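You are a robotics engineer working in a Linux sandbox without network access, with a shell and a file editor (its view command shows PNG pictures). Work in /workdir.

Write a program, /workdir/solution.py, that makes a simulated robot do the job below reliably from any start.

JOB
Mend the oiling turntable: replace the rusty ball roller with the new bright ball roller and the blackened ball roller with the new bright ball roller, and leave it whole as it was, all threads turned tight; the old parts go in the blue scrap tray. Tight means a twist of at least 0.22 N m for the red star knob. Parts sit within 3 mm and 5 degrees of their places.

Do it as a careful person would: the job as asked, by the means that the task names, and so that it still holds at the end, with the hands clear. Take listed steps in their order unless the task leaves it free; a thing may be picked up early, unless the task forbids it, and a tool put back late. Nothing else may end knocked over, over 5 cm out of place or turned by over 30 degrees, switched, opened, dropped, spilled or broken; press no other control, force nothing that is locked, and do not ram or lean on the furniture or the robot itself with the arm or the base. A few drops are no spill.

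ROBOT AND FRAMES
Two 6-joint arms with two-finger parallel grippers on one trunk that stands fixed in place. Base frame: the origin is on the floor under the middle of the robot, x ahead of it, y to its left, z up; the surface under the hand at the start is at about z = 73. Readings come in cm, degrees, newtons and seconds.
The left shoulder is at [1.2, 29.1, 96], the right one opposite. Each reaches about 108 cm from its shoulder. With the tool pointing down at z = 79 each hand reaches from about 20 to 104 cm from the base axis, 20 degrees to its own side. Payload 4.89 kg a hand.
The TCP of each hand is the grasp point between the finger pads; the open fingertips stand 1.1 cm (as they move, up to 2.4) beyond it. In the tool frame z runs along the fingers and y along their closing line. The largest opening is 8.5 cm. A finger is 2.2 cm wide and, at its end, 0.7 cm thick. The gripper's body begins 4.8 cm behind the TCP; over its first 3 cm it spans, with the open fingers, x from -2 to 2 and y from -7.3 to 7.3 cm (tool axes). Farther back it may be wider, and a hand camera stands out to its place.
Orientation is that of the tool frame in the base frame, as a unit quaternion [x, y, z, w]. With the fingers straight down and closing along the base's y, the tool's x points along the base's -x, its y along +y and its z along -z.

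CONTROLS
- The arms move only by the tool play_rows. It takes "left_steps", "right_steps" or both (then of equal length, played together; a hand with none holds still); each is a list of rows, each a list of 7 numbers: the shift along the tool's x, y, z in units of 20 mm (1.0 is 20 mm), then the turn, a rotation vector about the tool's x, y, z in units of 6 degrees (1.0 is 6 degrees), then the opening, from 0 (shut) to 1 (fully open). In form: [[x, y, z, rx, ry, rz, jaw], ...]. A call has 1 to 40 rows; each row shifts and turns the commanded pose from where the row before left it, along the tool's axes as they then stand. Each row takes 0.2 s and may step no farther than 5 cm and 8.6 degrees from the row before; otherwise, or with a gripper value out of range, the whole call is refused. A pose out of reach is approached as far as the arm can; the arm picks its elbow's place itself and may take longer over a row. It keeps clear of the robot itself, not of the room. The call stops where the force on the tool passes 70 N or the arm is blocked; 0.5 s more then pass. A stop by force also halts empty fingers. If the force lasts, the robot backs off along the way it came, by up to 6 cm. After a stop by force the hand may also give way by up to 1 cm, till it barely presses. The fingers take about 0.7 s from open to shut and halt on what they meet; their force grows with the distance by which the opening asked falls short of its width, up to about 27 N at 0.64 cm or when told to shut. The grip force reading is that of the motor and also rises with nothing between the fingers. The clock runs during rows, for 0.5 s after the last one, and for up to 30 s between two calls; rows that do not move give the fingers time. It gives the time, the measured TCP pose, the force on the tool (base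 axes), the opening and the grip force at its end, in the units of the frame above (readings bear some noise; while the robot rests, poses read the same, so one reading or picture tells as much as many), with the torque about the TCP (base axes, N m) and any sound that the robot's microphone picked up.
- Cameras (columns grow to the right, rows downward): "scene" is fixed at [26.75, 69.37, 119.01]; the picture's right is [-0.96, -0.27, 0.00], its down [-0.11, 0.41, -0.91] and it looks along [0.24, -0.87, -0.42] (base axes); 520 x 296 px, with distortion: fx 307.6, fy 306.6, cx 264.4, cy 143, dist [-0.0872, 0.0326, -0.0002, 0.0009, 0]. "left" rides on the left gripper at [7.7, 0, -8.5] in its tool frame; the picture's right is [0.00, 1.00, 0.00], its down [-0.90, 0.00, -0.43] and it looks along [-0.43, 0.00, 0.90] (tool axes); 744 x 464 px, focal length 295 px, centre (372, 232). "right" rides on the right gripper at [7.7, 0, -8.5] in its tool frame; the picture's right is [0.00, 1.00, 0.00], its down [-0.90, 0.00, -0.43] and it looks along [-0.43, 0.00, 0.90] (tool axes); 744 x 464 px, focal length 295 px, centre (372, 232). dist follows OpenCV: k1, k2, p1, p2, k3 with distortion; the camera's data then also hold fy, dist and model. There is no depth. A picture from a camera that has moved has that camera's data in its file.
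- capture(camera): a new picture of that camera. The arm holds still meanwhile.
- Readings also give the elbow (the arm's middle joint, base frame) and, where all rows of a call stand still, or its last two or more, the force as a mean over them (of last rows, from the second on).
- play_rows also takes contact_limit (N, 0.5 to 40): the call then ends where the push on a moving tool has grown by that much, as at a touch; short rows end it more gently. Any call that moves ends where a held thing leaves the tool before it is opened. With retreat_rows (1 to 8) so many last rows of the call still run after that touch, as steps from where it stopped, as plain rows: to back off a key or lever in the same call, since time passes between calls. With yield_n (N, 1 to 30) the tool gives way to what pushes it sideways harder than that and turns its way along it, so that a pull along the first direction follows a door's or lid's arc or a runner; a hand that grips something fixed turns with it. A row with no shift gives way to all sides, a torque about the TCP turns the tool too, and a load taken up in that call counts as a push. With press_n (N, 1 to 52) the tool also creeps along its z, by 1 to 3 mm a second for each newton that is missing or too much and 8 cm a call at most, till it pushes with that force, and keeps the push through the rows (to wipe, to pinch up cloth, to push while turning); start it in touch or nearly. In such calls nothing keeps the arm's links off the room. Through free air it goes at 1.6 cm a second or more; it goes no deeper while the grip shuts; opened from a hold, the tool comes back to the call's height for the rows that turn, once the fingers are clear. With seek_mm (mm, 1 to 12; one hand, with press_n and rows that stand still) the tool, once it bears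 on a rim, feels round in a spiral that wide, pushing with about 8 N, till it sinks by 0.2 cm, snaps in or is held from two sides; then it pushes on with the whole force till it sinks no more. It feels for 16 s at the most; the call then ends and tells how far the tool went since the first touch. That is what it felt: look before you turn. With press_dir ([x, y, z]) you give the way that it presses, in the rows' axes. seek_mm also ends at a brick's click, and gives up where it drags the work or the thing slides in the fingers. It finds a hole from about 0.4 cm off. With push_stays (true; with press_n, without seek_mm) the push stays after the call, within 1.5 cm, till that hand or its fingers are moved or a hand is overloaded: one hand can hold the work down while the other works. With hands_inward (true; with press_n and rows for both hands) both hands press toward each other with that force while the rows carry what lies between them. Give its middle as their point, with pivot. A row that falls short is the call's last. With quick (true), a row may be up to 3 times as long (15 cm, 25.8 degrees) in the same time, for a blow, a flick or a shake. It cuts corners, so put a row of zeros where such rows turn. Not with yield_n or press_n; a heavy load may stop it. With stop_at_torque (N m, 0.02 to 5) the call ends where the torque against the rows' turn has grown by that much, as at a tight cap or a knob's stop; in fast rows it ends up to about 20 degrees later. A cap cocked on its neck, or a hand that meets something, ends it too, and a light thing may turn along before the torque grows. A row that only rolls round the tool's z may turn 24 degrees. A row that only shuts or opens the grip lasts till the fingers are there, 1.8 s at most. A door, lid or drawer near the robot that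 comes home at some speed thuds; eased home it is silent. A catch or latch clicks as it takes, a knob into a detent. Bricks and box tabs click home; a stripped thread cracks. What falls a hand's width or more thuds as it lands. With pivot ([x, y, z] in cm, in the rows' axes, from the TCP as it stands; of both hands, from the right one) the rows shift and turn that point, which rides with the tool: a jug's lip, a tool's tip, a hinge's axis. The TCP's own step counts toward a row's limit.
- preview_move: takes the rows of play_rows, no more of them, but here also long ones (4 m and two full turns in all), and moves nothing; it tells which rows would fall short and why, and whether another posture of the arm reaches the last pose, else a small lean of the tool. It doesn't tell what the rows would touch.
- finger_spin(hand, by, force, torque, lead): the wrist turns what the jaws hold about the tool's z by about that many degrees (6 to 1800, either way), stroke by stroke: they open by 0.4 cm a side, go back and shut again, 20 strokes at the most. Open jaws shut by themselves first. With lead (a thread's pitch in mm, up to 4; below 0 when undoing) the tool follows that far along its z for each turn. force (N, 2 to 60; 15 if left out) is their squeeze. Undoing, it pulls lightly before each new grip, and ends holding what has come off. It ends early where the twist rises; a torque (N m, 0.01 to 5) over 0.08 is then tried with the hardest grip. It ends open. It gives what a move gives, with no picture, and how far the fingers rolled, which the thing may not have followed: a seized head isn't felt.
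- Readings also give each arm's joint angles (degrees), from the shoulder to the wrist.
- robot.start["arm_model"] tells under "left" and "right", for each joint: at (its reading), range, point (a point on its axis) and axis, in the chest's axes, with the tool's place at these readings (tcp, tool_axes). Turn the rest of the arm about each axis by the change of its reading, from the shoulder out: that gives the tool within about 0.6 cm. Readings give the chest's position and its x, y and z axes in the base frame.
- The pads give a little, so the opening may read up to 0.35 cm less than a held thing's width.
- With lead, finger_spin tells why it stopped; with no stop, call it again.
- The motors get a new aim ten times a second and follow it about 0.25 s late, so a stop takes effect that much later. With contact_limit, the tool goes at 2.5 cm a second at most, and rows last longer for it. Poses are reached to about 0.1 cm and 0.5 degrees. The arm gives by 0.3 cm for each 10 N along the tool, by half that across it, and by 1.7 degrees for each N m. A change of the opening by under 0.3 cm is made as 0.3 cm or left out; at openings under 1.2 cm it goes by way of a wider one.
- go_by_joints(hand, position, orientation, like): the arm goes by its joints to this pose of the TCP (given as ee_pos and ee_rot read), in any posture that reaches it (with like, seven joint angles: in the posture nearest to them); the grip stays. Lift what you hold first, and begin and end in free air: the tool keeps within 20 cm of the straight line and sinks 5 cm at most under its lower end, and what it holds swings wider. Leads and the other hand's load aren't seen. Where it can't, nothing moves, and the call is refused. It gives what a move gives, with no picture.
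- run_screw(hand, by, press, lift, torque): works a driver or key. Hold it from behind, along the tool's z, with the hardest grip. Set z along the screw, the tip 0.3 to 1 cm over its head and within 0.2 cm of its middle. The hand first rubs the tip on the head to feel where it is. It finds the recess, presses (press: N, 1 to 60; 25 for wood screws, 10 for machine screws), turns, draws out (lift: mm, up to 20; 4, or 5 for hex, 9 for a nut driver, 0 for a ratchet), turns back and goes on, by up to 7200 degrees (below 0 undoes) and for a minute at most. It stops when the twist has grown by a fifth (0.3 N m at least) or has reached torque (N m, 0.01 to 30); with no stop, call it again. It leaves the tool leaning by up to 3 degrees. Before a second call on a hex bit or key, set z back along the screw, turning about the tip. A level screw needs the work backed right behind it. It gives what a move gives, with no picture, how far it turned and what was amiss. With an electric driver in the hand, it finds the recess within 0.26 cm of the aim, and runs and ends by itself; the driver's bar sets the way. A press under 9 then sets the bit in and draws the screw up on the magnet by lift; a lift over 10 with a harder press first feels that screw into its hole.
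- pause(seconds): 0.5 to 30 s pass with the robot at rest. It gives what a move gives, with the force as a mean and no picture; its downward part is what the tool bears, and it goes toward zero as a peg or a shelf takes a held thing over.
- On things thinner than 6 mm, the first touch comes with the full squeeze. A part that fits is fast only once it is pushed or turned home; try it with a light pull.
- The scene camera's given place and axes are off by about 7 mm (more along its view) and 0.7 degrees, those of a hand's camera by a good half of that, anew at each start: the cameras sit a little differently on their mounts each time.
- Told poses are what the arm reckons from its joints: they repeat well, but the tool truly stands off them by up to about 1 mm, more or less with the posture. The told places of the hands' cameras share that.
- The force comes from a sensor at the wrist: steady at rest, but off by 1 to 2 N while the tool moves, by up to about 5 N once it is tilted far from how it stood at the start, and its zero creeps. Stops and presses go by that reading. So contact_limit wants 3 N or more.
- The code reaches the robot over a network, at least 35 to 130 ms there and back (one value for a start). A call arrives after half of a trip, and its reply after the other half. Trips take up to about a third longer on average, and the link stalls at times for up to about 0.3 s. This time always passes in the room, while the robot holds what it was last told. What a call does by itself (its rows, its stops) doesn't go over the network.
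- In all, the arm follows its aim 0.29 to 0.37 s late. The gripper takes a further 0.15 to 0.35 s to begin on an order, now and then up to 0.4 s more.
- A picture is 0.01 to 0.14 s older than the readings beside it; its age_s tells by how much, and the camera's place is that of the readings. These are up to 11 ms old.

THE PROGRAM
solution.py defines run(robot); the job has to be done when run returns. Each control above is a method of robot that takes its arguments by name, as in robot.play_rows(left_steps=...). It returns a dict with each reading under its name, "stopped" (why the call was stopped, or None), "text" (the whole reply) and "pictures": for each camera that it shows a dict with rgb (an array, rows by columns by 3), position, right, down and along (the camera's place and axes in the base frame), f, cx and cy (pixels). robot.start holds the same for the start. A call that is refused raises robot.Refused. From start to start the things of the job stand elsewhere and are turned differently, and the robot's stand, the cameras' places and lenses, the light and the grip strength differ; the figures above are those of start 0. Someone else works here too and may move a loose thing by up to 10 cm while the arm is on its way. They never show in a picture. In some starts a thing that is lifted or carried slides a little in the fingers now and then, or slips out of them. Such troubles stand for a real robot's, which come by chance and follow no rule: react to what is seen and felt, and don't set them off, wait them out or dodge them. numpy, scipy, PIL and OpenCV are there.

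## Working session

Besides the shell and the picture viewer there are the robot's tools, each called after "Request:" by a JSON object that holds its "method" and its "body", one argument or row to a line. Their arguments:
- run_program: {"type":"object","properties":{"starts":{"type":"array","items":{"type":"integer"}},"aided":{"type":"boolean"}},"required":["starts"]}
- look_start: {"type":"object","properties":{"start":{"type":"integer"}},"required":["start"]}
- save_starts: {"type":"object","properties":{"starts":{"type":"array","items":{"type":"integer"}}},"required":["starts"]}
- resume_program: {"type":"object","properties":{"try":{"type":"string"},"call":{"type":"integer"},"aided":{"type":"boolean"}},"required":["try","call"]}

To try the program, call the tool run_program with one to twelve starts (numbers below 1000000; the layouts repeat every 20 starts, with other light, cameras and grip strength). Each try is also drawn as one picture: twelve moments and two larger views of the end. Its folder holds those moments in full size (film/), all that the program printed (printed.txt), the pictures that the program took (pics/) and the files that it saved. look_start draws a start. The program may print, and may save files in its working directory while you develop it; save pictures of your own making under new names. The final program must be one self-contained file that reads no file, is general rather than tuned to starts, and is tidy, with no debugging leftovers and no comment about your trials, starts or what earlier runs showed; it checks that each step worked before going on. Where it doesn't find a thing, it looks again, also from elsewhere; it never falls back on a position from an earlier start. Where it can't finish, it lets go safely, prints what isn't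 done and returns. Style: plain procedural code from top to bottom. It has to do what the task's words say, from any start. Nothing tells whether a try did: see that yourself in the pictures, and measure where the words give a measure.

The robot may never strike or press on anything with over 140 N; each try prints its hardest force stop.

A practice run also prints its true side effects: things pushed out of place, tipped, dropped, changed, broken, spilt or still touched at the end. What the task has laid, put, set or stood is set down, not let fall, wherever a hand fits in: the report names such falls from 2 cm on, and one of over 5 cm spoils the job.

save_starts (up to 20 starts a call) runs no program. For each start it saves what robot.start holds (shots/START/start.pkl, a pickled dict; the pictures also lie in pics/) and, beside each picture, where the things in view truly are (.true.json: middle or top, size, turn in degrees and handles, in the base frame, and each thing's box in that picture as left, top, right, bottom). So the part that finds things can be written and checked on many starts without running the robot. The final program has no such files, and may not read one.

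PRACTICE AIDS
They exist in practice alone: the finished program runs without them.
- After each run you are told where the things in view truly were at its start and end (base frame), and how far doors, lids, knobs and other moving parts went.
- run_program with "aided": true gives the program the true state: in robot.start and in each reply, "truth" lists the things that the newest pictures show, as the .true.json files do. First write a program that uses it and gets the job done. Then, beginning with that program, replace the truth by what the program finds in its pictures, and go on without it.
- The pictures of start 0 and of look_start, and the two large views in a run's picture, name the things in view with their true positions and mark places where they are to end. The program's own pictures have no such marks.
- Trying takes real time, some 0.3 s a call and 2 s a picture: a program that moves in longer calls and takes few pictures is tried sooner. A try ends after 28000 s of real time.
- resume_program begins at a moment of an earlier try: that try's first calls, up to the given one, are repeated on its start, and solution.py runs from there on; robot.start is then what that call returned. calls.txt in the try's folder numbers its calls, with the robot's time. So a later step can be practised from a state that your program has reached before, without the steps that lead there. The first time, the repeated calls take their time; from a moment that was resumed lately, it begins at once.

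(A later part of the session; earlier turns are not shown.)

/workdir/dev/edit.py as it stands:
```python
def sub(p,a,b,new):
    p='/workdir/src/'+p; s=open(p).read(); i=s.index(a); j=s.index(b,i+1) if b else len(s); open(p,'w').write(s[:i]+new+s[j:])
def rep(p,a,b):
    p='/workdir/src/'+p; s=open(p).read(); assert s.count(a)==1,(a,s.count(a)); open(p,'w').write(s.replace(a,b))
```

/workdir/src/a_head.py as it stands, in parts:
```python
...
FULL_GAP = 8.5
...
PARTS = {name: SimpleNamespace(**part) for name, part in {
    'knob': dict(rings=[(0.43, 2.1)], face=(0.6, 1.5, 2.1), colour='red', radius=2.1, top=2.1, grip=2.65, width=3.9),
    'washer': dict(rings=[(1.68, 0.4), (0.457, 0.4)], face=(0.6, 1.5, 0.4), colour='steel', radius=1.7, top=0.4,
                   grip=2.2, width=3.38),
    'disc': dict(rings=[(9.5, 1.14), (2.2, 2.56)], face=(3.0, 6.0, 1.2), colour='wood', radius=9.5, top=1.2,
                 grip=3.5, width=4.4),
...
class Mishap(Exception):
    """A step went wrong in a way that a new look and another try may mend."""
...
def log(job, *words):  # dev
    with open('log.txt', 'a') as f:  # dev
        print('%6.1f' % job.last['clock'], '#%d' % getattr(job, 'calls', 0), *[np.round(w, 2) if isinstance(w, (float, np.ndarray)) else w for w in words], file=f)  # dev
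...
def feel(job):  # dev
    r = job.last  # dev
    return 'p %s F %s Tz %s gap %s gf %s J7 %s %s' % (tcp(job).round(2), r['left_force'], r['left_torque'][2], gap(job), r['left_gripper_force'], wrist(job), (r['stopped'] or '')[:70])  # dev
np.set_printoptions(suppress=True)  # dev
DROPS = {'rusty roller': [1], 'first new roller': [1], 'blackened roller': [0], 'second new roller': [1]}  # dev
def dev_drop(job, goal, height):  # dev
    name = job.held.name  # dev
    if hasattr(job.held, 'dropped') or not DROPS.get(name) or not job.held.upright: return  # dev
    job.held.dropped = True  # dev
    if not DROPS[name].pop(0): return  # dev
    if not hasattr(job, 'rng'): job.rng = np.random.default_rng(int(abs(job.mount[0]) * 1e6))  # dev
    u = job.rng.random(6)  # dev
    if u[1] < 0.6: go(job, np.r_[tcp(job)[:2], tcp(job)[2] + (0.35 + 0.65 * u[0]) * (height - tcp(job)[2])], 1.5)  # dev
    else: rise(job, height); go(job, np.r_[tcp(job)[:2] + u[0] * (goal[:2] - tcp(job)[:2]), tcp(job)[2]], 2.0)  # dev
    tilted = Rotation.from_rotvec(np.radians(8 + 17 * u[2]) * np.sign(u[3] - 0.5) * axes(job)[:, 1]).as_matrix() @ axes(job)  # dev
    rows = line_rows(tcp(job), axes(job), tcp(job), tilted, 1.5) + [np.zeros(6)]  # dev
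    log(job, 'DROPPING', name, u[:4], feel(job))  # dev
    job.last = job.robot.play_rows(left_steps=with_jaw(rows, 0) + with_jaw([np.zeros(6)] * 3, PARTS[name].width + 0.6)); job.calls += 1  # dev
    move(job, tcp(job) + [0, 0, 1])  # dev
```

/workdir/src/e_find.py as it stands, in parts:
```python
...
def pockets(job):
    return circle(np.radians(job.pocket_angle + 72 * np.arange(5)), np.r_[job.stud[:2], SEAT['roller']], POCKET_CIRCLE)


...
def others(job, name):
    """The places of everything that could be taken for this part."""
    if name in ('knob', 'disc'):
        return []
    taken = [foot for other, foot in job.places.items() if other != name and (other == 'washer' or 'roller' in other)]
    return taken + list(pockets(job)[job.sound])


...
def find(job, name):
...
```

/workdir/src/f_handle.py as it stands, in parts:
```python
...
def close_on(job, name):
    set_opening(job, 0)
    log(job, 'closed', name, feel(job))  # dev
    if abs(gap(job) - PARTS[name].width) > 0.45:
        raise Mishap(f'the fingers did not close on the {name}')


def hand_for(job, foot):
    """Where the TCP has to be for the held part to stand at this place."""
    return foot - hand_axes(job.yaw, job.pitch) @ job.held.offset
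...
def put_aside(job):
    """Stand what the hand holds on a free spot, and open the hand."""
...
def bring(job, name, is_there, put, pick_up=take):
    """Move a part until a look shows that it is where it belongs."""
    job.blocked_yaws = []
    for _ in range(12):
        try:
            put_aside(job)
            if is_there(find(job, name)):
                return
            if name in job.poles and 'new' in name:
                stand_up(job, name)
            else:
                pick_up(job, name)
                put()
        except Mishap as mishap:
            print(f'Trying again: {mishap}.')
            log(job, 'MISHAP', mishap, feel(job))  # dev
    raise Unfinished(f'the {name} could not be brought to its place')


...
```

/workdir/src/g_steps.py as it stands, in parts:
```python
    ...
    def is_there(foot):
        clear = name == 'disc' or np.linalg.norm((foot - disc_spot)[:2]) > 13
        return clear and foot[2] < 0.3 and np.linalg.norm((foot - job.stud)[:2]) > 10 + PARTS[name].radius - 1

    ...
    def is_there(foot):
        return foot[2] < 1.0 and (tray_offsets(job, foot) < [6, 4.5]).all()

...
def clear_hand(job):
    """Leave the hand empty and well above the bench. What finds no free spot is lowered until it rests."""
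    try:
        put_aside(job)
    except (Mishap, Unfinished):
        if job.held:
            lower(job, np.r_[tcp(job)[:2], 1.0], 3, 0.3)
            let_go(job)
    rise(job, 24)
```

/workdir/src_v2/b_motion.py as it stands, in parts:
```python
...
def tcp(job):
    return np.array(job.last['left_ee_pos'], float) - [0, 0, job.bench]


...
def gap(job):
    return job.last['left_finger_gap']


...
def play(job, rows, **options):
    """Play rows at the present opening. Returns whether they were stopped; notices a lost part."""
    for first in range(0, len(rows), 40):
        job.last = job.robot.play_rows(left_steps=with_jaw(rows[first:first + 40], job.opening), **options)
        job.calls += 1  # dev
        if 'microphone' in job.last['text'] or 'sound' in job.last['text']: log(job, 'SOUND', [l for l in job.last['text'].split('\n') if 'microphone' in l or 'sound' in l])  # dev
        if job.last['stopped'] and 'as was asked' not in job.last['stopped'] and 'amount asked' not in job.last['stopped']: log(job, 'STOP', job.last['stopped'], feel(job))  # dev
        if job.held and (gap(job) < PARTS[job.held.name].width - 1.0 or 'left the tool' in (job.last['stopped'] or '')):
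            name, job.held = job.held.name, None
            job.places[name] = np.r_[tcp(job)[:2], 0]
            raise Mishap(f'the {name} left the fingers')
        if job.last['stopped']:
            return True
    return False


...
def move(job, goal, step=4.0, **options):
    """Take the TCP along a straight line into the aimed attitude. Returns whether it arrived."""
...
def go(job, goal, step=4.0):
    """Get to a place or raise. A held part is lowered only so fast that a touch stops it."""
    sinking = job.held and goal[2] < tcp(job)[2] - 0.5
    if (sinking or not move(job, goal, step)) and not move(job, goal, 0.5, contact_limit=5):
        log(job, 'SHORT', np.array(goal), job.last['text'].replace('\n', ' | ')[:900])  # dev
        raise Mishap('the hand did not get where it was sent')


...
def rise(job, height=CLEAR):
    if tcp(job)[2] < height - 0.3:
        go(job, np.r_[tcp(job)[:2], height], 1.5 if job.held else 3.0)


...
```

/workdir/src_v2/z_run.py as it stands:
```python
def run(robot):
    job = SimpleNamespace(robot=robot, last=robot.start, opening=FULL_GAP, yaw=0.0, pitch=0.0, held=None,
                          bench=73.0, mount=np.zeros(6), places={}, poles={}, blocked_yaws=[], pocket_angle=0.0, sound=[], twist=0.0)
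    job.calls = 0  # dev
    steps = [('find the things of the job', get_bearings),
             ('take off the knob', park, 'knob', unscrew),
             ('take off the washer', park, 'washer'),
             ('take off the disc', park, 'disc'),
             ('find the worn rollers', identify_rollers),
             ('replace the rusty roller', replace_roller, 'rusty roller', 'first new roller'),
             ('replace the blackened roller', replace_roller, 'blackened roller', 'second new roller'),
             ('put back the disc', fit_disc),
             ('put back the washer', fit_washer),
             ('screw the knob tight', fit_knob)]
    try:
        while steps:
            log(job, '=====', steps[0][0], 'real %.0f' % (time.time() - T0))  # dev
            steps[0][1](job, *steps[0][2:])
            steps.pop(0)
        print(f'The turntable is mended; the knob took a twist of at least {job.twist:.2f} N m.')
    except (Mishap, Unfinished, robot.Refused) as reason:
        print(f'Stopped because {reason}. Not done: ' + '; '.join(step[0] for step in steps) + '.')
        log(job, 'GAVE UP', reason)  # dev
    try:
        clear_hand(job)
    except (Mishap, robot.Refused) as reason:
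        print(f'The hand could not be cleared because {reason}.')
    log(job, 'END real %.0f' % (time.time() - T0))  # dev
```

```bash
cd /workdir; for s in 60 69 72 70 63; do echo "=== $s"; grep -E "MISHAP|STOP|SHORT|GAVE|FOUND|DROPPING|pose|attitude|set down|closed|SOUND" runs/031_start$s/log.txt | sed -n '/DROPPING first/,/FOUND disc/p' | cut -c1-170 | head -64; done
```

```text
=== 60
 385.5 #273 DROPPING first new roller [0.73 0.99 0.   0.33] p [ 45.06 -15.43  11.02] F [0.8, -0.2, -0.5] Tz -0.01 gap 2.76 gf 42.6 J7 -45.1 
 389.6 #275 MISHAP the first new roller left the fingers p [ 45.07 -15.48  11.98] F [1.4, -0.1, 0.6] Tz 0.0 gap 0.0 gf 31.2 J7 -45.3 
 402.6 #287    pose 0.12 [ 43.02 -19.45   2.47] [-0.62 -0.78  0.08]
 417.9 #301    pose 0.31 [ 43.11 -19.86   1.33] [-0.66 -0.75 -0.03]
 417.9 #301 FOUND first new roller [ 43.11 -19.86  -0.38] [-0.66 -0.75 -0.03] T [43.4, -19.7, 74.4] y140.0 t90
 417.9 #302 attitude first new roller [ 43.11 -19.86   1.33] 48.68 0.0 room 0.9
 431.5 #307 closed first new roller p [ 43.09 -19.88   3.12] F [0.8, 0.2, 1.0] Tz -0.01 gap 2.76 gf 42.8 J7 96.9 
 431.5 #310 attitude first new roller [29.6 10.   0. ] -140.0 -60.0 room 3.0
 433.6 #311 STOP stopped in row 7 (left hand): the held thing left the tool; the commanded pose is now the measured one p [ 43.07 -19.88  11.1 ] F [1.4, -0.5, 0.2] Tz -0.
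 433.6 #311 MISHAP the first new roller left the fingers p [ 43.07 -19.88  11.1 ] F [1.4, -0.5, 0.2] Tz -0.03 gap 0.0 gf 34.3 J7 96.9 stopped in row 7 (left hand): the he
 446.6 #323    pose 0.28 [ 46.59 -22.84   1.33] [-0.66 -0.75 -0.03]
 446.6 #323 FOUND first new roller [ 46.59 -22.84  -0.38] [-0.66 -0.75 -0.03] T [46.9, -22.7, 74.4] y-41.0 t90
 446.6 #324 attitude first new roller [ 46.59 -22.84   1.33] 48.68 0.0 room 0.9
 460.5 #329 closed first new roller p [ 46.57 -22.86   3.15] F [0.6, -0.8, 1.0] Tz -0.01 gap 2.76 gf 43.2 J7 96.7 
 460.5 #332 attitude first new roller [29.6 10.   0. ] -140.0 -60.0 room 3.0
 480.4 #338 set down first new roller [0. 0. 0.] 0.25 p [28.43  9.01  2.91] F [4.4, -2.2, 3.6] Tz 0.51 gap 2.76 gf 42.2 J7 -60.9 stopped in row 9 (left hand): the force o
 491.7 #346 FOUND first new roller [28.11  9.21 -0.07]  T [28.2, 9.1, 74.4] y-179.0 t0
 491.7 #347 attitude first new roller [28.11  9.21  3.68] 0.0 0.0 room 2.0
 502.6 #353 closed first new roller p [28.14  9.18  3.71] F [0.6, -0.1, 1.6] Tz -0.01 gap 2.81 gf 42.8 J7 36.3 
 509.3 #357 attitude first new roller [46.95 -9.    1.5 ] 10.0 0.0 room 2.0
 530.4 #372 FOUND first new roller [46.89 -8.97  1.43]  T [47.0, -9.1, 75.9] y-169.0 t0
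 535.8 #376 FOUND blackened roller [ 59.08 -13.47   1.43]  T [59.1, -13.6, 75.9] y-92.0 t0
 540.5 #381 attitude blackened roller [ 59.08 -13.47   5.18] 0.0 0.0 room 2.0
 551.6 #387 closed blackened roller p [ 59.12 -13.5    5.2 ] F [1.4, -0.6, 1.1] Tz -0.02 gap 2.81 gf 42.6 J7 36.3 
 558.0 #391 attitude blackened roller [40.7  12.62  0.4 ] -60.0 0.0 room 1.06
 567.0 #396 set down blackened roller [0. 0. 0.] -0.06 p [40.75 12.7   4.11] F [1.8, 0.0, 1.8] Tz -0.01 gap 2.81 gf 42.5 J7 -37.1 stopped in row 10 (left hand): the force
 575.0 #403 FOUND blackened roller [40.69 12.72  0.34]  T [40.8, 12.6, 74.8] y-152.0 t0
 582.7 #411 FOUND second new roller [ 41.44 -22.99  -0.1 ]  T [41.5, -23.1, 74.4] y75.0 t0
 582.7 #412 attitude second new roller [ 41.44 -22.99   3.65] 0.0 0.0 room 2.0
 593.4 #418 closed second new roller p [ 41.46 -23.04   3.62] F [0.8, 0.1, 0.8] Tz -0.01 gap 2.76 gf 42.7 J7 51.0 
 594.9 #420 DROPPING second new roller [0.08 0.26 0.09 0.05] p [ 41.42 -23.04   5.79] F [1.3, 0.7, -1.1] Tz -0.03 gap 2.76 gf 42.7 J7 51.0 
 599.0 #422 MISHAP the second new roller left the fingers p [ 41.47 -23.02   6.74] F [0.5, 0.3, 0.2] Tz -0.01 gap 0.0 gf 30.7 J7 50.9 
 610.6 #433    pose 0.3 [ 44.12 -23.32   1.68] [ 0.9  -0.29  0.32]
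 610.6 #433 FOUND second new roller [ 44.12 -23.32  -0.03] [ 0.9  -0.29  0.32] T [43.9, -23.4, 74.4] y73.0 t75
 610.6 #434 attitude second new roller [ 44.12 -23.32   1.68] -197.52 0.0 room 0.9
 624.3 #439 closed second new roller p [ 44.08 -23.35   3.52] F [0.6, 0.1, 1.1] Tz -0.02 gap 2.81 gf 42.7 J7 -148.0 
 624.3 #440 attitude second new roller [ 42.4 -30.    0. ] 40.0 -60.0 room 3.0
 626.0 #441 STOP stopped in row 4 (left hand): the held thing left the tool; the commanded pose is now the measured one p [ 44.08 -23.33   7.96] F [0.5, 0.3, -0.3] Tz -0.
 626.0 #441 MISHAP the second new roller left the fingers p [ 44.08 -23.33   7.96] F [0.5, 0.3, -0.3] Tz -0.03 gap 0.0 gf 34.6 J7 -148.1 stopped in row 4 (left hand): the
 640.4 #453    pose 0.31 [ 45.99 -23.27   1.5 ] [1.   0.03 0.04]
 640.4 #453 FOUND second new roller [ 45.99 -23.27  -0.21] [1.   0.03 0.04] T [45.7, -23.4, 74.4] y94.0 t90
 640.4 #454 attitude second new roller [ 45.99 -23.27   1.5 ] -178.55 0.0 room 0.9
 653.7 #459 closed second new roller p [ 45.97 -23.26   3.31] F [1.8, 0.0, 1.3] Tz -0.01 gap 2.81 gf 42.6 J7 -130.3 
 653.7 #460 attitude second new roller [ 42.4 -30.    0. ] 40.0 -60.0 room 3.0
 655.3 #461 STOP stopped in row 5 (left hand): the held thing left the tool; the commanded pose is now the measured one p [ 45.97 -23.23   7.9 ] F [1.5, 0.3, -0.2] Tz -0.
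 655.3 #461 MISHAP the second new roller left the fingers p [ 45.97 -23.23   7.9 ] F [1.5, 0.3, -0.2] Tz -0.01 gap 0.0 gf 32.5 J7 -130.3 stopped in row 5 (left hand): the
 669.3 #473    pose 0.29 [ 46.05 -22.69   1.5 ] [0.96 0.12 0.26]
 669.3 #473 FOUND second new roller [ 46.05 -22.69  -0.21] [0.96 0.12 0.26] T [45.8, -22.9, 74.4] y85.0 t75
 669.3 #474 attitude second new roller [ 46.05 -22.69   1.5 ] -172.72 0.0 room 0.9
 682.9 #479 closed second new roller p [ 46.04 -22.69   3.33] F [0.9, 0.1, 0.8] Tz -0.02 gap 2.76 gf 43.0 J7 -124.5 
 682.9 #480 attitude second new roller [ 44.  -28.4   0. ] 40.0 -60.0 room 3.0
 695.9 #486 set down second new roller [0. 0. 0.] 0.15 p [ 45.19 -27.38   2.78] F [-2.3, 5.3, 0.0] Tz 0.72 gap 2.76 gf 42.9 J7 62.6 stopped in row 9 (left hand): the forc
 706.2 #494 FOUND second new roller [ 44.33 -27.98  -0.05]  T [44.4, -28.1, 74.4] y-85.0 t0
 706.2 #495 attitude second new roller [ 44.33 -27.98   3.7 ] 0.0 0.0 room 2.0
 717.6 #501 closed second new roller p [ 44.34 -27.97   3.75] F [1.5, 0.3, 0.7] Tz -0.01 gap 2.76 gf 42.8 J7 51.6 
 719.6 #503 STOP stopped in row 5 (left hand): the held thing left the tool; the commanded pose is now the measured one p [ 44.38 -27.97   9.12] F [0.4, 0.5, -0.6] Tz -0.
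 719.6 #503 MISHAP the second new roller left the fingers p [ 44.38 -27.97   9.12] F [0.4, 0.5, -0.6] Tz -0.02 gap 0.0 gf 34.6 J7 51.6 stopped in row 5 (left hand): the h
 730.8 #514    pose 0.3 [ 44.99 -31.27   1.5 ] [ 0.19 -0.98 -0.02]
 730.8 #514 FOUND second new roller [ 44.99 -31.27  -0.21] [ 0.19 -0.98 -0.02] T [45.0, -31.1, 74.4] y10.0 t90
 730.8 #515 attitude second new roller [ 44.99 -31.27   1.5 ] -78.79 0.0 room 0.9
 743.2 #519 closed second new roller p [ 44.92 -31.25   3.32] F [1.7, 0.3, 0.3] Tz -0.01 gap 2.76 gf 43.1 J7 -26.1 
 743.2 #520 attitude second new roller [ 45.6 -26.8   0. ] -170.0 1.2 room 3.0
 755.2 #526 set down second new roller [0. 0. 0.] -0.2 p [ 45.68 -26.71   3.33] F [1.4, -0.2, 1.1] Tz -0.02 gap 2.76 gf 42.8 J7 -119.9 stopped in row 10 (left hand): the 
 769.9 #538    pose 0.29 [ 45.48 -26.9    1.5 ] [-0.99 -0.15 -0.06]
=== 69
 382.1 #265 DROPPING first new roller [0.16 0.86 0.89 0.18] p [ 38.76 -24.67  12.77] F [0.2, -0.9, 0.2] Tz -0.01 gap 2.76 gf 32.1 J7 -6.6 
 385.9 #267 MISHAP the first new roller left the fingers p [ 38.72 -24.63  13.73] F [-0.1, 0.2, 0.9] Tz 0.0 gap 0.0 gf 23.4 J7 -6.8 
 398.8 #279    pose 0.13 [ 37.13 -26.92   2.25] [-0.16  0.94  0.3 ]
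 414.4 #293    pose 0.25 [ 38.39 -32.35   2.45] [-0.15  0.88 -0.45]
 414.4 #293 FOUND first new roller [ 38.39 -32.35   0.74] [-0.15  0.88 -0.45] T [38.4, -32.7, 75.7] y101.0 t116
 414.4 #294 attitude first new roller [ 38.39 -32.35   2.45] -80.43 0.0 room 0.0
 425.6 #298 closed first new roller p [ 38.41 -32.36   4.31] F [0.7, 0.0, 0.5] Tz 0.02 gap 2.8 gf 31.7 J7 -23.2 
 425.6 #299 attitude first new roller [ 39.2 -17.2   0. ] 10.0 -26.97 room 3.0
 440.6 #305 set down first new roller [0. 0. 0.] -0.38 p [ 40.   -16.99   2.98] F [1.5, -0.4, 0.9] Tz 0.02 gap 2.8 gf 31.3 J7 47.7 stopped in row 10 (left hand): the forc
 453.3 #316    pose 0.29 [ 39.26 -17.51   1.5 ] [-0.98 -0.2   0.05]
 453.3 #316 FOUND first new roller [ 39.26 -17.51  -0.21] [-0.98 -0.2   0.05] T [39.5, -17.5, 74.4] y-80.0 t90
 453.3 #317 attitude first new roller [ 39.26 -17.51   1.5 ] 11.48 0.0 room 0.9
 467.3 #322 closed first new roller p [ 39.2  -17.41   3.32] F [0.9, 0.5, 1.2] Tz 0.02 gap 2.76 gf 32.0 J7 60.7 
 467.3 #323 attitude first new roller [ 34.4 -14.    0. ] -130.0 -60.0 room 3.0
 480.7 #329 set down first new roller [0. 0. 0.] 0.31 p [ 33.46 -15.28   2.96] F [-2.6, 4.1, 3.1] Tz -0.58 gap 2.76 gf 31.3 J7 -42.4 stopped in row 8 (left hand): the for
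 492.0 #337 FOUND first new roller [ 33.3  -14.97  -0.07]  T [33.3, -15.0, 74.4] y-146.0 t0
 492.0 #338 attitude first new roller [ 33.3  -14.97   3.68] 50.0 0.0 room 2.0
 504.5 #345 closed first new roller p [ 33.28 -14.97   3.63] F [-0.5, 0.2, 1.0] Tz 0.03 gap 2.76 gf 32.0 J7 102.4 
 509.1 #349 attitude first new roller [ 46.87 -11.23   1.5 ] 50.0 0.0 room 2.0
 571.9 #396 FOUND first new roller [ 46.93 -11.23   1.45]  T [46.9, -11.2, 75.9] y-145.0 t0
 575.5 #400 FOUND blackened roller [ 59.56 -13.99   1.42]  T [59.5, -14.0, 75.9] y-84.0 t0
 580.2 #405 attitude blackened roller [ 59.56 -13.99   5.17] 10.0 0.0 room 1.39
 592.0 #411 closed blackened roller p [ 59.54 -13.99   5.19] F [0.7, 1.0, 1.4] Tz 0.02 gap 2.8 gf 31.7 J7 46.1 
 598.8 #415 attitude blackened roller [40.28 16.17  0.4 ] 80.0 0.0 room 1.54
 608.2 #420 set down blackened roller [0. 0. 0.] -0.07 p [40.31 16.    4.1 ] F [0.4, -0.3, 2.1] Tz 0.02 gap 2.8 gf 31.6 J7 99.2 stopped in row 10 (left hand): the force o
 616.4 #427 FOUND blackened roller [40.33 15.99  0.33]  T [40.3, 16.0, 74.8] y-14.0 t0
 624.9 #435 FOUND second new roller [ 31.64 -30.34  -0.07]  T [31.6, -30.4, 74.4] y-45.0 t0
 624.9 #436 attitude second new roller [ 31.64 -30.34   3.68] 10.0 0.0 room 1.66
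 635.8 #442 closed second new roller p [ 31.64 -30.29   3.67] F [0.0, 0.5, 1.2] Tz 0.01 gap 2.76 gf 31.6 J7 70.3 
 637.5 #444 DROPPING second new roller [0.07 0.1  0.41 0.25] p [ 31.63 -30.3    7.22] F [0.6, 0.0, -0.1] Tz 0.0 gap 2.76 gf 31.6 J7 70.3 
 641.0 #446 MISHAP the second new roller left the fingers p [ 31.63 -30.24   8.18] F [0.0, -0.1, -0.3] Tz -0.01 gap 0.0 gf 25.4 J7 70.7 
 653.0 #457    pose 0.1 [ 33.61 -27.32   1.5 ] [-0.01 -0.89 -0.46]
 668.4 #471    pose 0.26 [ 30.92 -26.11   1.5 ] [0.3  0.92 0.24]
 668.4 #471 FOUND second new roller [ 30.92 -26.11  -0.21] [0.3  0.92 0.24] T [30.8, -26.4, 74.4] y163.0 t75
 668.4 #472 attitude second new roller [ 30.92 -26.11   1.5 ] -17.79 0.0 room 0.9
 682.2 #477 closed second new roller p [ 30.82 -26.43   3.31] F [0.3, -0.1, 1.2] Tz 0.02 gap 2.95 gf 31.9 J7 41.7 
 682.2 #478 attitude second new roller [ 31.2 -20.4   0. ] 100.0 0.0 room 3.0
 693.4 #484 set down second new roller [0. 0. 0.] -0.23 p [ 31.58 -20.35   3.29] F [0.8, 0.0, 2.2] Tz 0.02 gap 2.95 gf 31.4 J7 156.3 stopped in row 10 (left hand): the fo
 707.3 #496    pose 0.29 [ 31.24 -20.39   1.5 ] [-0.95 -0.08  0.3 ]
 707.3 #496 FOUND second new roller [ 31.24 -20.39  -0.21] [-0.95 -0.08  0.3 ] T [31.5, -20.4, 74.4] y-79.0 t75
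 707.3 #497 attitude second new roller [ 31.24 -20.39   1.5 ] 4.91 0.0 room 0.9
 720.5 #502 closed second new roller p [ 31.16 -20.39   3.3 ] F [-0.3, -0.7, 1.2] Tz 0.02 gap 2.8 gf 31.4 J7 61.5 
 720.5 #503 attitude second new roller [ 29.6 -12.4   0. ] -90.0 -60.0 room 3.0
 734.4 #509 set down second new roller [0. 0. 0.] 0.23 p [ 29.62 -13.97   2.91] F [-1.9, 4.0, 3.1] Tz -0.23 gap 2.76 gf 32.4 J7 -14.3 stopped in row 9 (left hand): the fo
 745.1 #517 FOUND second new roller [ 29.65 -13.04  -0.05]  T [29.6, -13.1, 74.4] y-168.0 t0
 745.1 #518 attitude second new roller [ 29.65 -13.04   3.7 ] 40.0 0.0 room 2.0
 756.4 #525 closed second new roller p [ 29.59 -13.08   3.72] F [0.1, 0.1, 1.2] Tz 0.01 gap 2.76 gf 32.2 J7 94.2 
 762.8 #529 attitude second new roller [ 59.56 -14.02   1.5 ] 10.0 0.0 room 1.58
 781.8 #542 FOUND second new roller [ 59.46 -14.     1.46]  T [59.5, -14.0, 75.9] y162.0 t0
 786.0 #546 FOUND disc [58.73 21.19 -0.07]  T [58.7, 21.2, 76.5] y-84.0 t0
=== 72
 339.9 #241 DROPPING first new roller [0.4  0.06 0.93 0.08] p [ 31.91 -33.62  11.11] F [-0.1, 0.2, -1.0] Tz 0.01 gap 2.72 gf 35.0 J7 1.7 
 343.9 #243 MISHAP the first new roller left the fingers p [ 31.89 -33.66  12.14] F [-0.3, 0.1, -0.7] Tz 0.01 gap 0.0 gf 24.4 J7 1.3 
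 356.7 #255    pose 0.25 [ 34.6  -36.65   1.33] [ 0.48 -0.86  0.17]
 356.7 #255 FOUND first new roller [ 34.6  -36.65  -0.38] [ 0.48 -0.86  0.17] T [34.5, -36.4, 74.4] y-157.0 t75
 356.7 #256 attitude first new roller [ 34.6  -36.65   1.33] -60.56 0.0 room 0.0
 368.2 #260 closed first new roller p [ 34.63 -36.59   3.16] F [-0.4, 0.0, 0.3] Tz 0.02 gap 2.8 gf 35.4 J7 -0.1 
 368.2 #261 attitude first new roller [39.2 21.2  0. ] -170.0 -9.97 room 3.0
 388.6 #267 set down first new roller [0. 0. 0.] -0.43 p [38.97 21.09  3.09] F [-0.5, 0.2, 0.5] Tz 0.03 gap 2.8 gf 34.6 J7 -155.5 stopped in row 11 (left hand): the force
 404.4 #280    pose 0.27 [39.09 20.07  1.5 ] [-0.98 -0.2   0.05]
 404.4 #280 FOUND first new roller [39.09 20.07 -0.21] [-0.98 -0.2   0.05] T [39.5, 20.1, 74.4] y100.0 t90
 404.4 #281 attitude first new roller [39.09 20.07  1.5 ] 11.48 0.0 room 0.9
 417.0 #286 closed first new roller p [39.12 20.02  3.37] F [-0.9, -0.5, 0.6] Tz 0.02 gap 2.8 gf 34.8 J7 25.3 
 417.0 #287 attitude first new roller [37.6 29.2  0. ] -60.0 -60.0 room 3.0
 428.9 #293 set down first new roller [0. 0. 0.] 0.38 p [38.4  27.79  3.01] F [-0.6, -2.6, 2.0] Tz -0.2 gap 2.8 gf 35.2 J7 -21.0 stopped in row 8 (left hand): the force o
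 439.2 #301 FOUND first new roller [38.51 27.95 -0.12]  T [38.6, 28.0, 74.4] y-39.0 t0
 439.2 #302 attitude first new roller [38.51 27.95  3.63] 0.0 0.0 room 2.0
 450.6 #308 closed first new roller p [38.56 27.93  3.66] F [-0.1, -0.2, 0.2] Tz 0.03 gap 2.75 gf 34.8 J7 1.1 
 458.0 #312 attitude first new roller [ 41.77 -13.58   1.5 ] 0.0 0.0 room 2.0
 476.6 #326 FOUND first new roller [ 41.75 -13.62   1.42]  T [41.8, -13.6, 75.9] y-38.0 t0
 480.1 #330 FOUND blackened roller [ 54.33 -16.79   1.4 ]  T [54.4, -16.8, 75.9] y-86.0 t0
 484.5 #335 attitude blackened roller [ 54.33 -16.79   5.15] 0.0 0.0 room 2.0
 496.4 #341 closed blackened roller p [ 54.35 -16.76   5.1 ] F [-0.8, 0.2, -0.1] Tz 0.03 gap 2.8 gf 35.3 J7 40.3 
 503.4 #345 attitude blackened roller [31.26 11.04  0.4 ] -70.0 0.0 room 1.57
 512.5 #350 set down blackened roller [0. 0. 0.] -0.09 p [31.25 11.14  4.01] F [-0.1, -0.5, 0.4] Tz 0.03 gap 2.8 gf 34.8 J7 -39.1 stopped in row 9 (left hand): the force 
 519.9 #357 FOUND blackened roller [31.22 11.09  0.25]  T [31.2, 11.1, 74.8] y-156.0 t0
 528.3 #365 FOUND second new roller [ 27.02 -23.37  -0.  ]  T [27.1, -23.4, 74.4] y105.0 t0
 528.3 #366 attitude second new roller [ 27.02 -23.37   3.75] 0.0 0.0 room 0.68
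 539.6 #372 closed second new roller p [ 27.02 -23.44   3.72] F [-0.2, -0.5, 0.6] Tz 0.04 gap 2.75 gf 35.0 J7 61.0 
 545.0 #375 DROPPING second new roller [0.51 0.86 0.35 0.09] p [ 40.93 -20.05  15.69] F [-0.7, -0.6, -0.9] Tz 0.02 gap 2.75 gf 35.0 J7 49.7 
 549.2 #377 MISHAP the second new roller left the fingers p [ 40.94 -20.06  16.69] F [-0.4, -0.5, -0.6] Tz 0.0 gap 0.0 gf 28.7 J7 50.2 
 559.4 #387    pose 0.26 [ 44.88 -21.94   4.25] [ 0.86 -0.51  0.05]
 559.4 #387 FOUND second new roller [ 44.88 -21.94   2.54] [ 0.86 -0.51  0.05] T [44.7, -21.8, 77.1] y62.0 t90
 559.4 #388 attitude second new roller [ 44.88 -21.94   4.25] -211.01 0.0 room 0.9
 571.8 #393 closed second new roller p [ 44.86 -21.99   6.46] F [-0.3, -0.4, 0.1] Tz 0.03 gap 2.75 gf 34.9 J7 -162.6 
 571.8 #394 attitude second new roller [37.6 29.2  0. ] -60.0 -60.0 room 3.0
 590.9 #401 set down second new roller [0. 0. 0.] 0.3 p [38.57 27.54  3.12] F [-0.9, -2.7, 2.0] Tz -0.23 gap 2.75 gf 35.3 J7 -20.9 stopped in row 9 (left hand): the force
 601.4 #409 FOUND second new roller [38.15 28.25 -0.12]  T [38.2, 28.3, 74.4] y-115.0 t0
 601.4 #410 attitude second new roller [38.15 28.25  3.63] 0.0 0.0 room 2.0
 613.0 #417 closed second new roller p [38.18 28.32  3.62] F [-0.4, -0.4, 0.6] Tz 0.04 gap 2.8 gf 34.3 J7 0.5 
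 621.2 #421 attitude second new roller [ 54.34 -16.82   1.5 ] 0.0 0.0 room 2.0
 637.7 #433 FOUND second new roller [ 54.29 -16.79   1.44]  T [54.3, -16.8, 75.9] y-114.0 t0
 641.4 #437 FOUND disc [49.21  9.61 -0.09]  T [49.3, 9.6, 76.5] y-86.0 t0
=== 70
 373.0 #251 DROPPING first new roller [0.98 0.06 0.89 0.14] p [ 40.51 -32.66  10.92] F [0.1, 0.7, -0.4] Tz 0.0 gap 2.75 gf 39.0 J7 -24.4 
 376.9 #253 MISHAP the first new roller left the fingers p [ 40.47 -32.64  11.91] F [0.3, 0.5, -0.1] Tz 0.01 gap 0.0 gf 28.6 J7 -24.2 
 407.5 #273    pose 0.08 [ 32.28 -42.89   5.85] [ 0.56  0.19 -0.81]
 433.4 #287    pose 0.1 [ 46.64 -36.54   2.7 ] [-0.03  0.87 -0.5 ]
 458.6 #301    pose 0.09 [ 30.46 -41.54   7.1 ] [-0.41  0.91  0.1 ]
 525.3 #331    pose 0.08 [ 17.53 -14.34   1.8 ] [-1.   -0.07  0.01]
 593.6 #362    pose 0.1 [22.95 -7.11  1.92] [ 0.97 -0.14  0.18]
 593.6 #362 GAVE UP the first new roller is nowhere to be seen
=== 63
 366.0 #258 DROPPING first new roller [0.94 0.31 0.62 0.55] p [ 32.02 -35.82  14.34] F [0.3, -0.1, -0.6] Tz -0.03 gap 2.75 gf 29.0 J7 62.2 
 369.7 #260 MISHAP the first new roller left the fingers p [ 32.07 -35.85  15.39] F [0.6, 0.0, -0.4] Tz -0.01 gap 0.0 gf 23.5 J7 62.0 
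 379.6 #270    pose 0.09 [ 35.06 -34.5    1.33] [-0.01 -0.89 -0.46]
 423.4 #293    pose 0.07 [ 37.73 -43.76   1.33] [-0.56  0.73 -0.4 ]
 510.0 #333    pose 0.09 [20.39  5.69  2.1 ] [-0.92  0.   -0.39]
 574.1 #364    pose 0.1 [ 32.74 -50.69   1.68] [ 0.61 -0.62 -0.5 ]
 574.1 #364 GAVE UP the first new roller is nowhere to be seen
 577.4 #366 SHORT [ 33.74 -44.79  24.  ] clock: 577.4 | left_ee_pos: [33.63, -44.48, 91.3] | left_ee_rot: [0.707, 0.707, -0.003, 0.009] | left_force: [0.5, -0.9, 0.1] | l
```

```bash
cd /workdir; cp -r src src_v3; cat > /tmp/e.py <<'EOF'
exec(open('/workdir/dev/edit.py').read())
rep('f_handle.py',"""    log(job, 'closed', name, feel(job))  # dev
    if abs(gap(job) - PARTS[name].width) > 0.45:
        raise Mishap(f'the fingers did not close on the {name}')
""","""    log(job, 'closed', name, feel(job))  # dev
    if gap(job) < 1:
        job.empty_spots.append(tcp(job))
    if abs(gap(job) - PARTS[name].width) > 0.45:
        raise Mishap(f'the fingers did not close on the {name}')
    job.empty_spots, job.fallen = [], None
""")
rep('e_find.py',"""    return taken + list(pockets(job)[job.sound])
""","""    return taken + list(pockets(job)[job.sound]) + job.empty_spots
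""")
rep('b_motion.py',"""            name, job.held = job.held.name, None
            job.places[name] = np.r_[tcp(job)[:2], 0]
            raise Mishap(f'the {name} left the fingers')
""","""            job.fallen, job.held = job.held.name, None
            job.places[job.fallen] = np.r_[tcp(job)[:2], 0]
            raise Mishap(f'the {job.fallen} left the fingers')
""")
rep('f_handle.py',"""    \"\"\"Move a part until a look shows that it is where it belongs.\"\"\"
    job.blocked_yaws = []
    for _ in range(12):
        try:
            put_aside(job)
            if is_there(find(job, name)):
                return
""","""    \"\"\"Move a part until a look shows that it is where it belongs. One that fell there is set down afresh.\"\"\"
    job.blocked_yaws = []
    for _ in range(16):
        try:
            put_aside(job)
            if is_there(find(job, name)) and (job.fallen != name or len(job.blocked_yaws) > 1):
                return
""")
rep('z_run.py',"""    job = SimpleNamespace(robot=robot, last=robot.start, opening=FULL_GAP, yaw=0.0, pitch=0.0, held=None,
                          bench=73.0, mount=np.zeros(6), places={}, poles={}, blocked_yaws=[], pocket_angle=0.0, sound=[], twist=0.0)
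""","""    job = SimpleNamespace(robot=robot, last=robot.start, opening=FULL_GAP, yaw=0.0, pitch=0.0, held=None, fallen=None,
                          bench=73.0, mount=np.zeros(6), places={}, poles={}, blocked_yaws=[], empty_spots=[],
                          pocket_angle=0.0, sound=[], twist=0.0)
""")
rep('g_steps.py',"""    rise(job, 24)
""","""    move(job, np.r_[tcp(job)[:2], max(tcp(job)[2], 24)])
""")
rep('a_head.py',"DROPS = {'rusty roller': [1], 'first new roller': [1], 'blackened roller': [0], 'second new roller': [1]}  # dev","DROPS = {'rusty roller': [1], 'blackened roller': [1], 'washer': [1], 'first new roller': [1]}  # dev")
sub('a_head.py',"    if u[1] < 0.6: go(job","    tilted =","""    if 'new' in name or name == 'washer': go(job, np.r_[tcp(job)[:2], tcp(job)[2] + min(4 + 4 * u[0], height - tcp(job)[2])], 1.5)  # dev
    else: rise(job, height); go(job, np.r_[goal[:2], tcp(job)[2]], 2.0)  # dev
""")
rep('a_head.py',"np.radians(8 + 17 * u[2])","np.radians(1 + 8 * u[2])")
EOF
python3 /tmp/e.py; grep -n "empty_spots\|blocked_yaws" dev/off.py dev/exp.sh; sed -i 's/blocked_yaws=\[\]/blocked_yaws=[],empty_spots=[],fallen=None/' dev/off.py dev/exp.sh; bash dev/build.sh
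```

```text
dev/off.py:25:    return SimpleNamespace(mount=np.r_[nums(m[0]),nums(m[1])/100],stud=nums(m[2]),bench=float(m[3]),grey=nums(g),places={},poles={},blocked_yaws=[],held=None,sound=[],pocket_angle=0.0,cone_angle=0.0)
1505 solution.py
```

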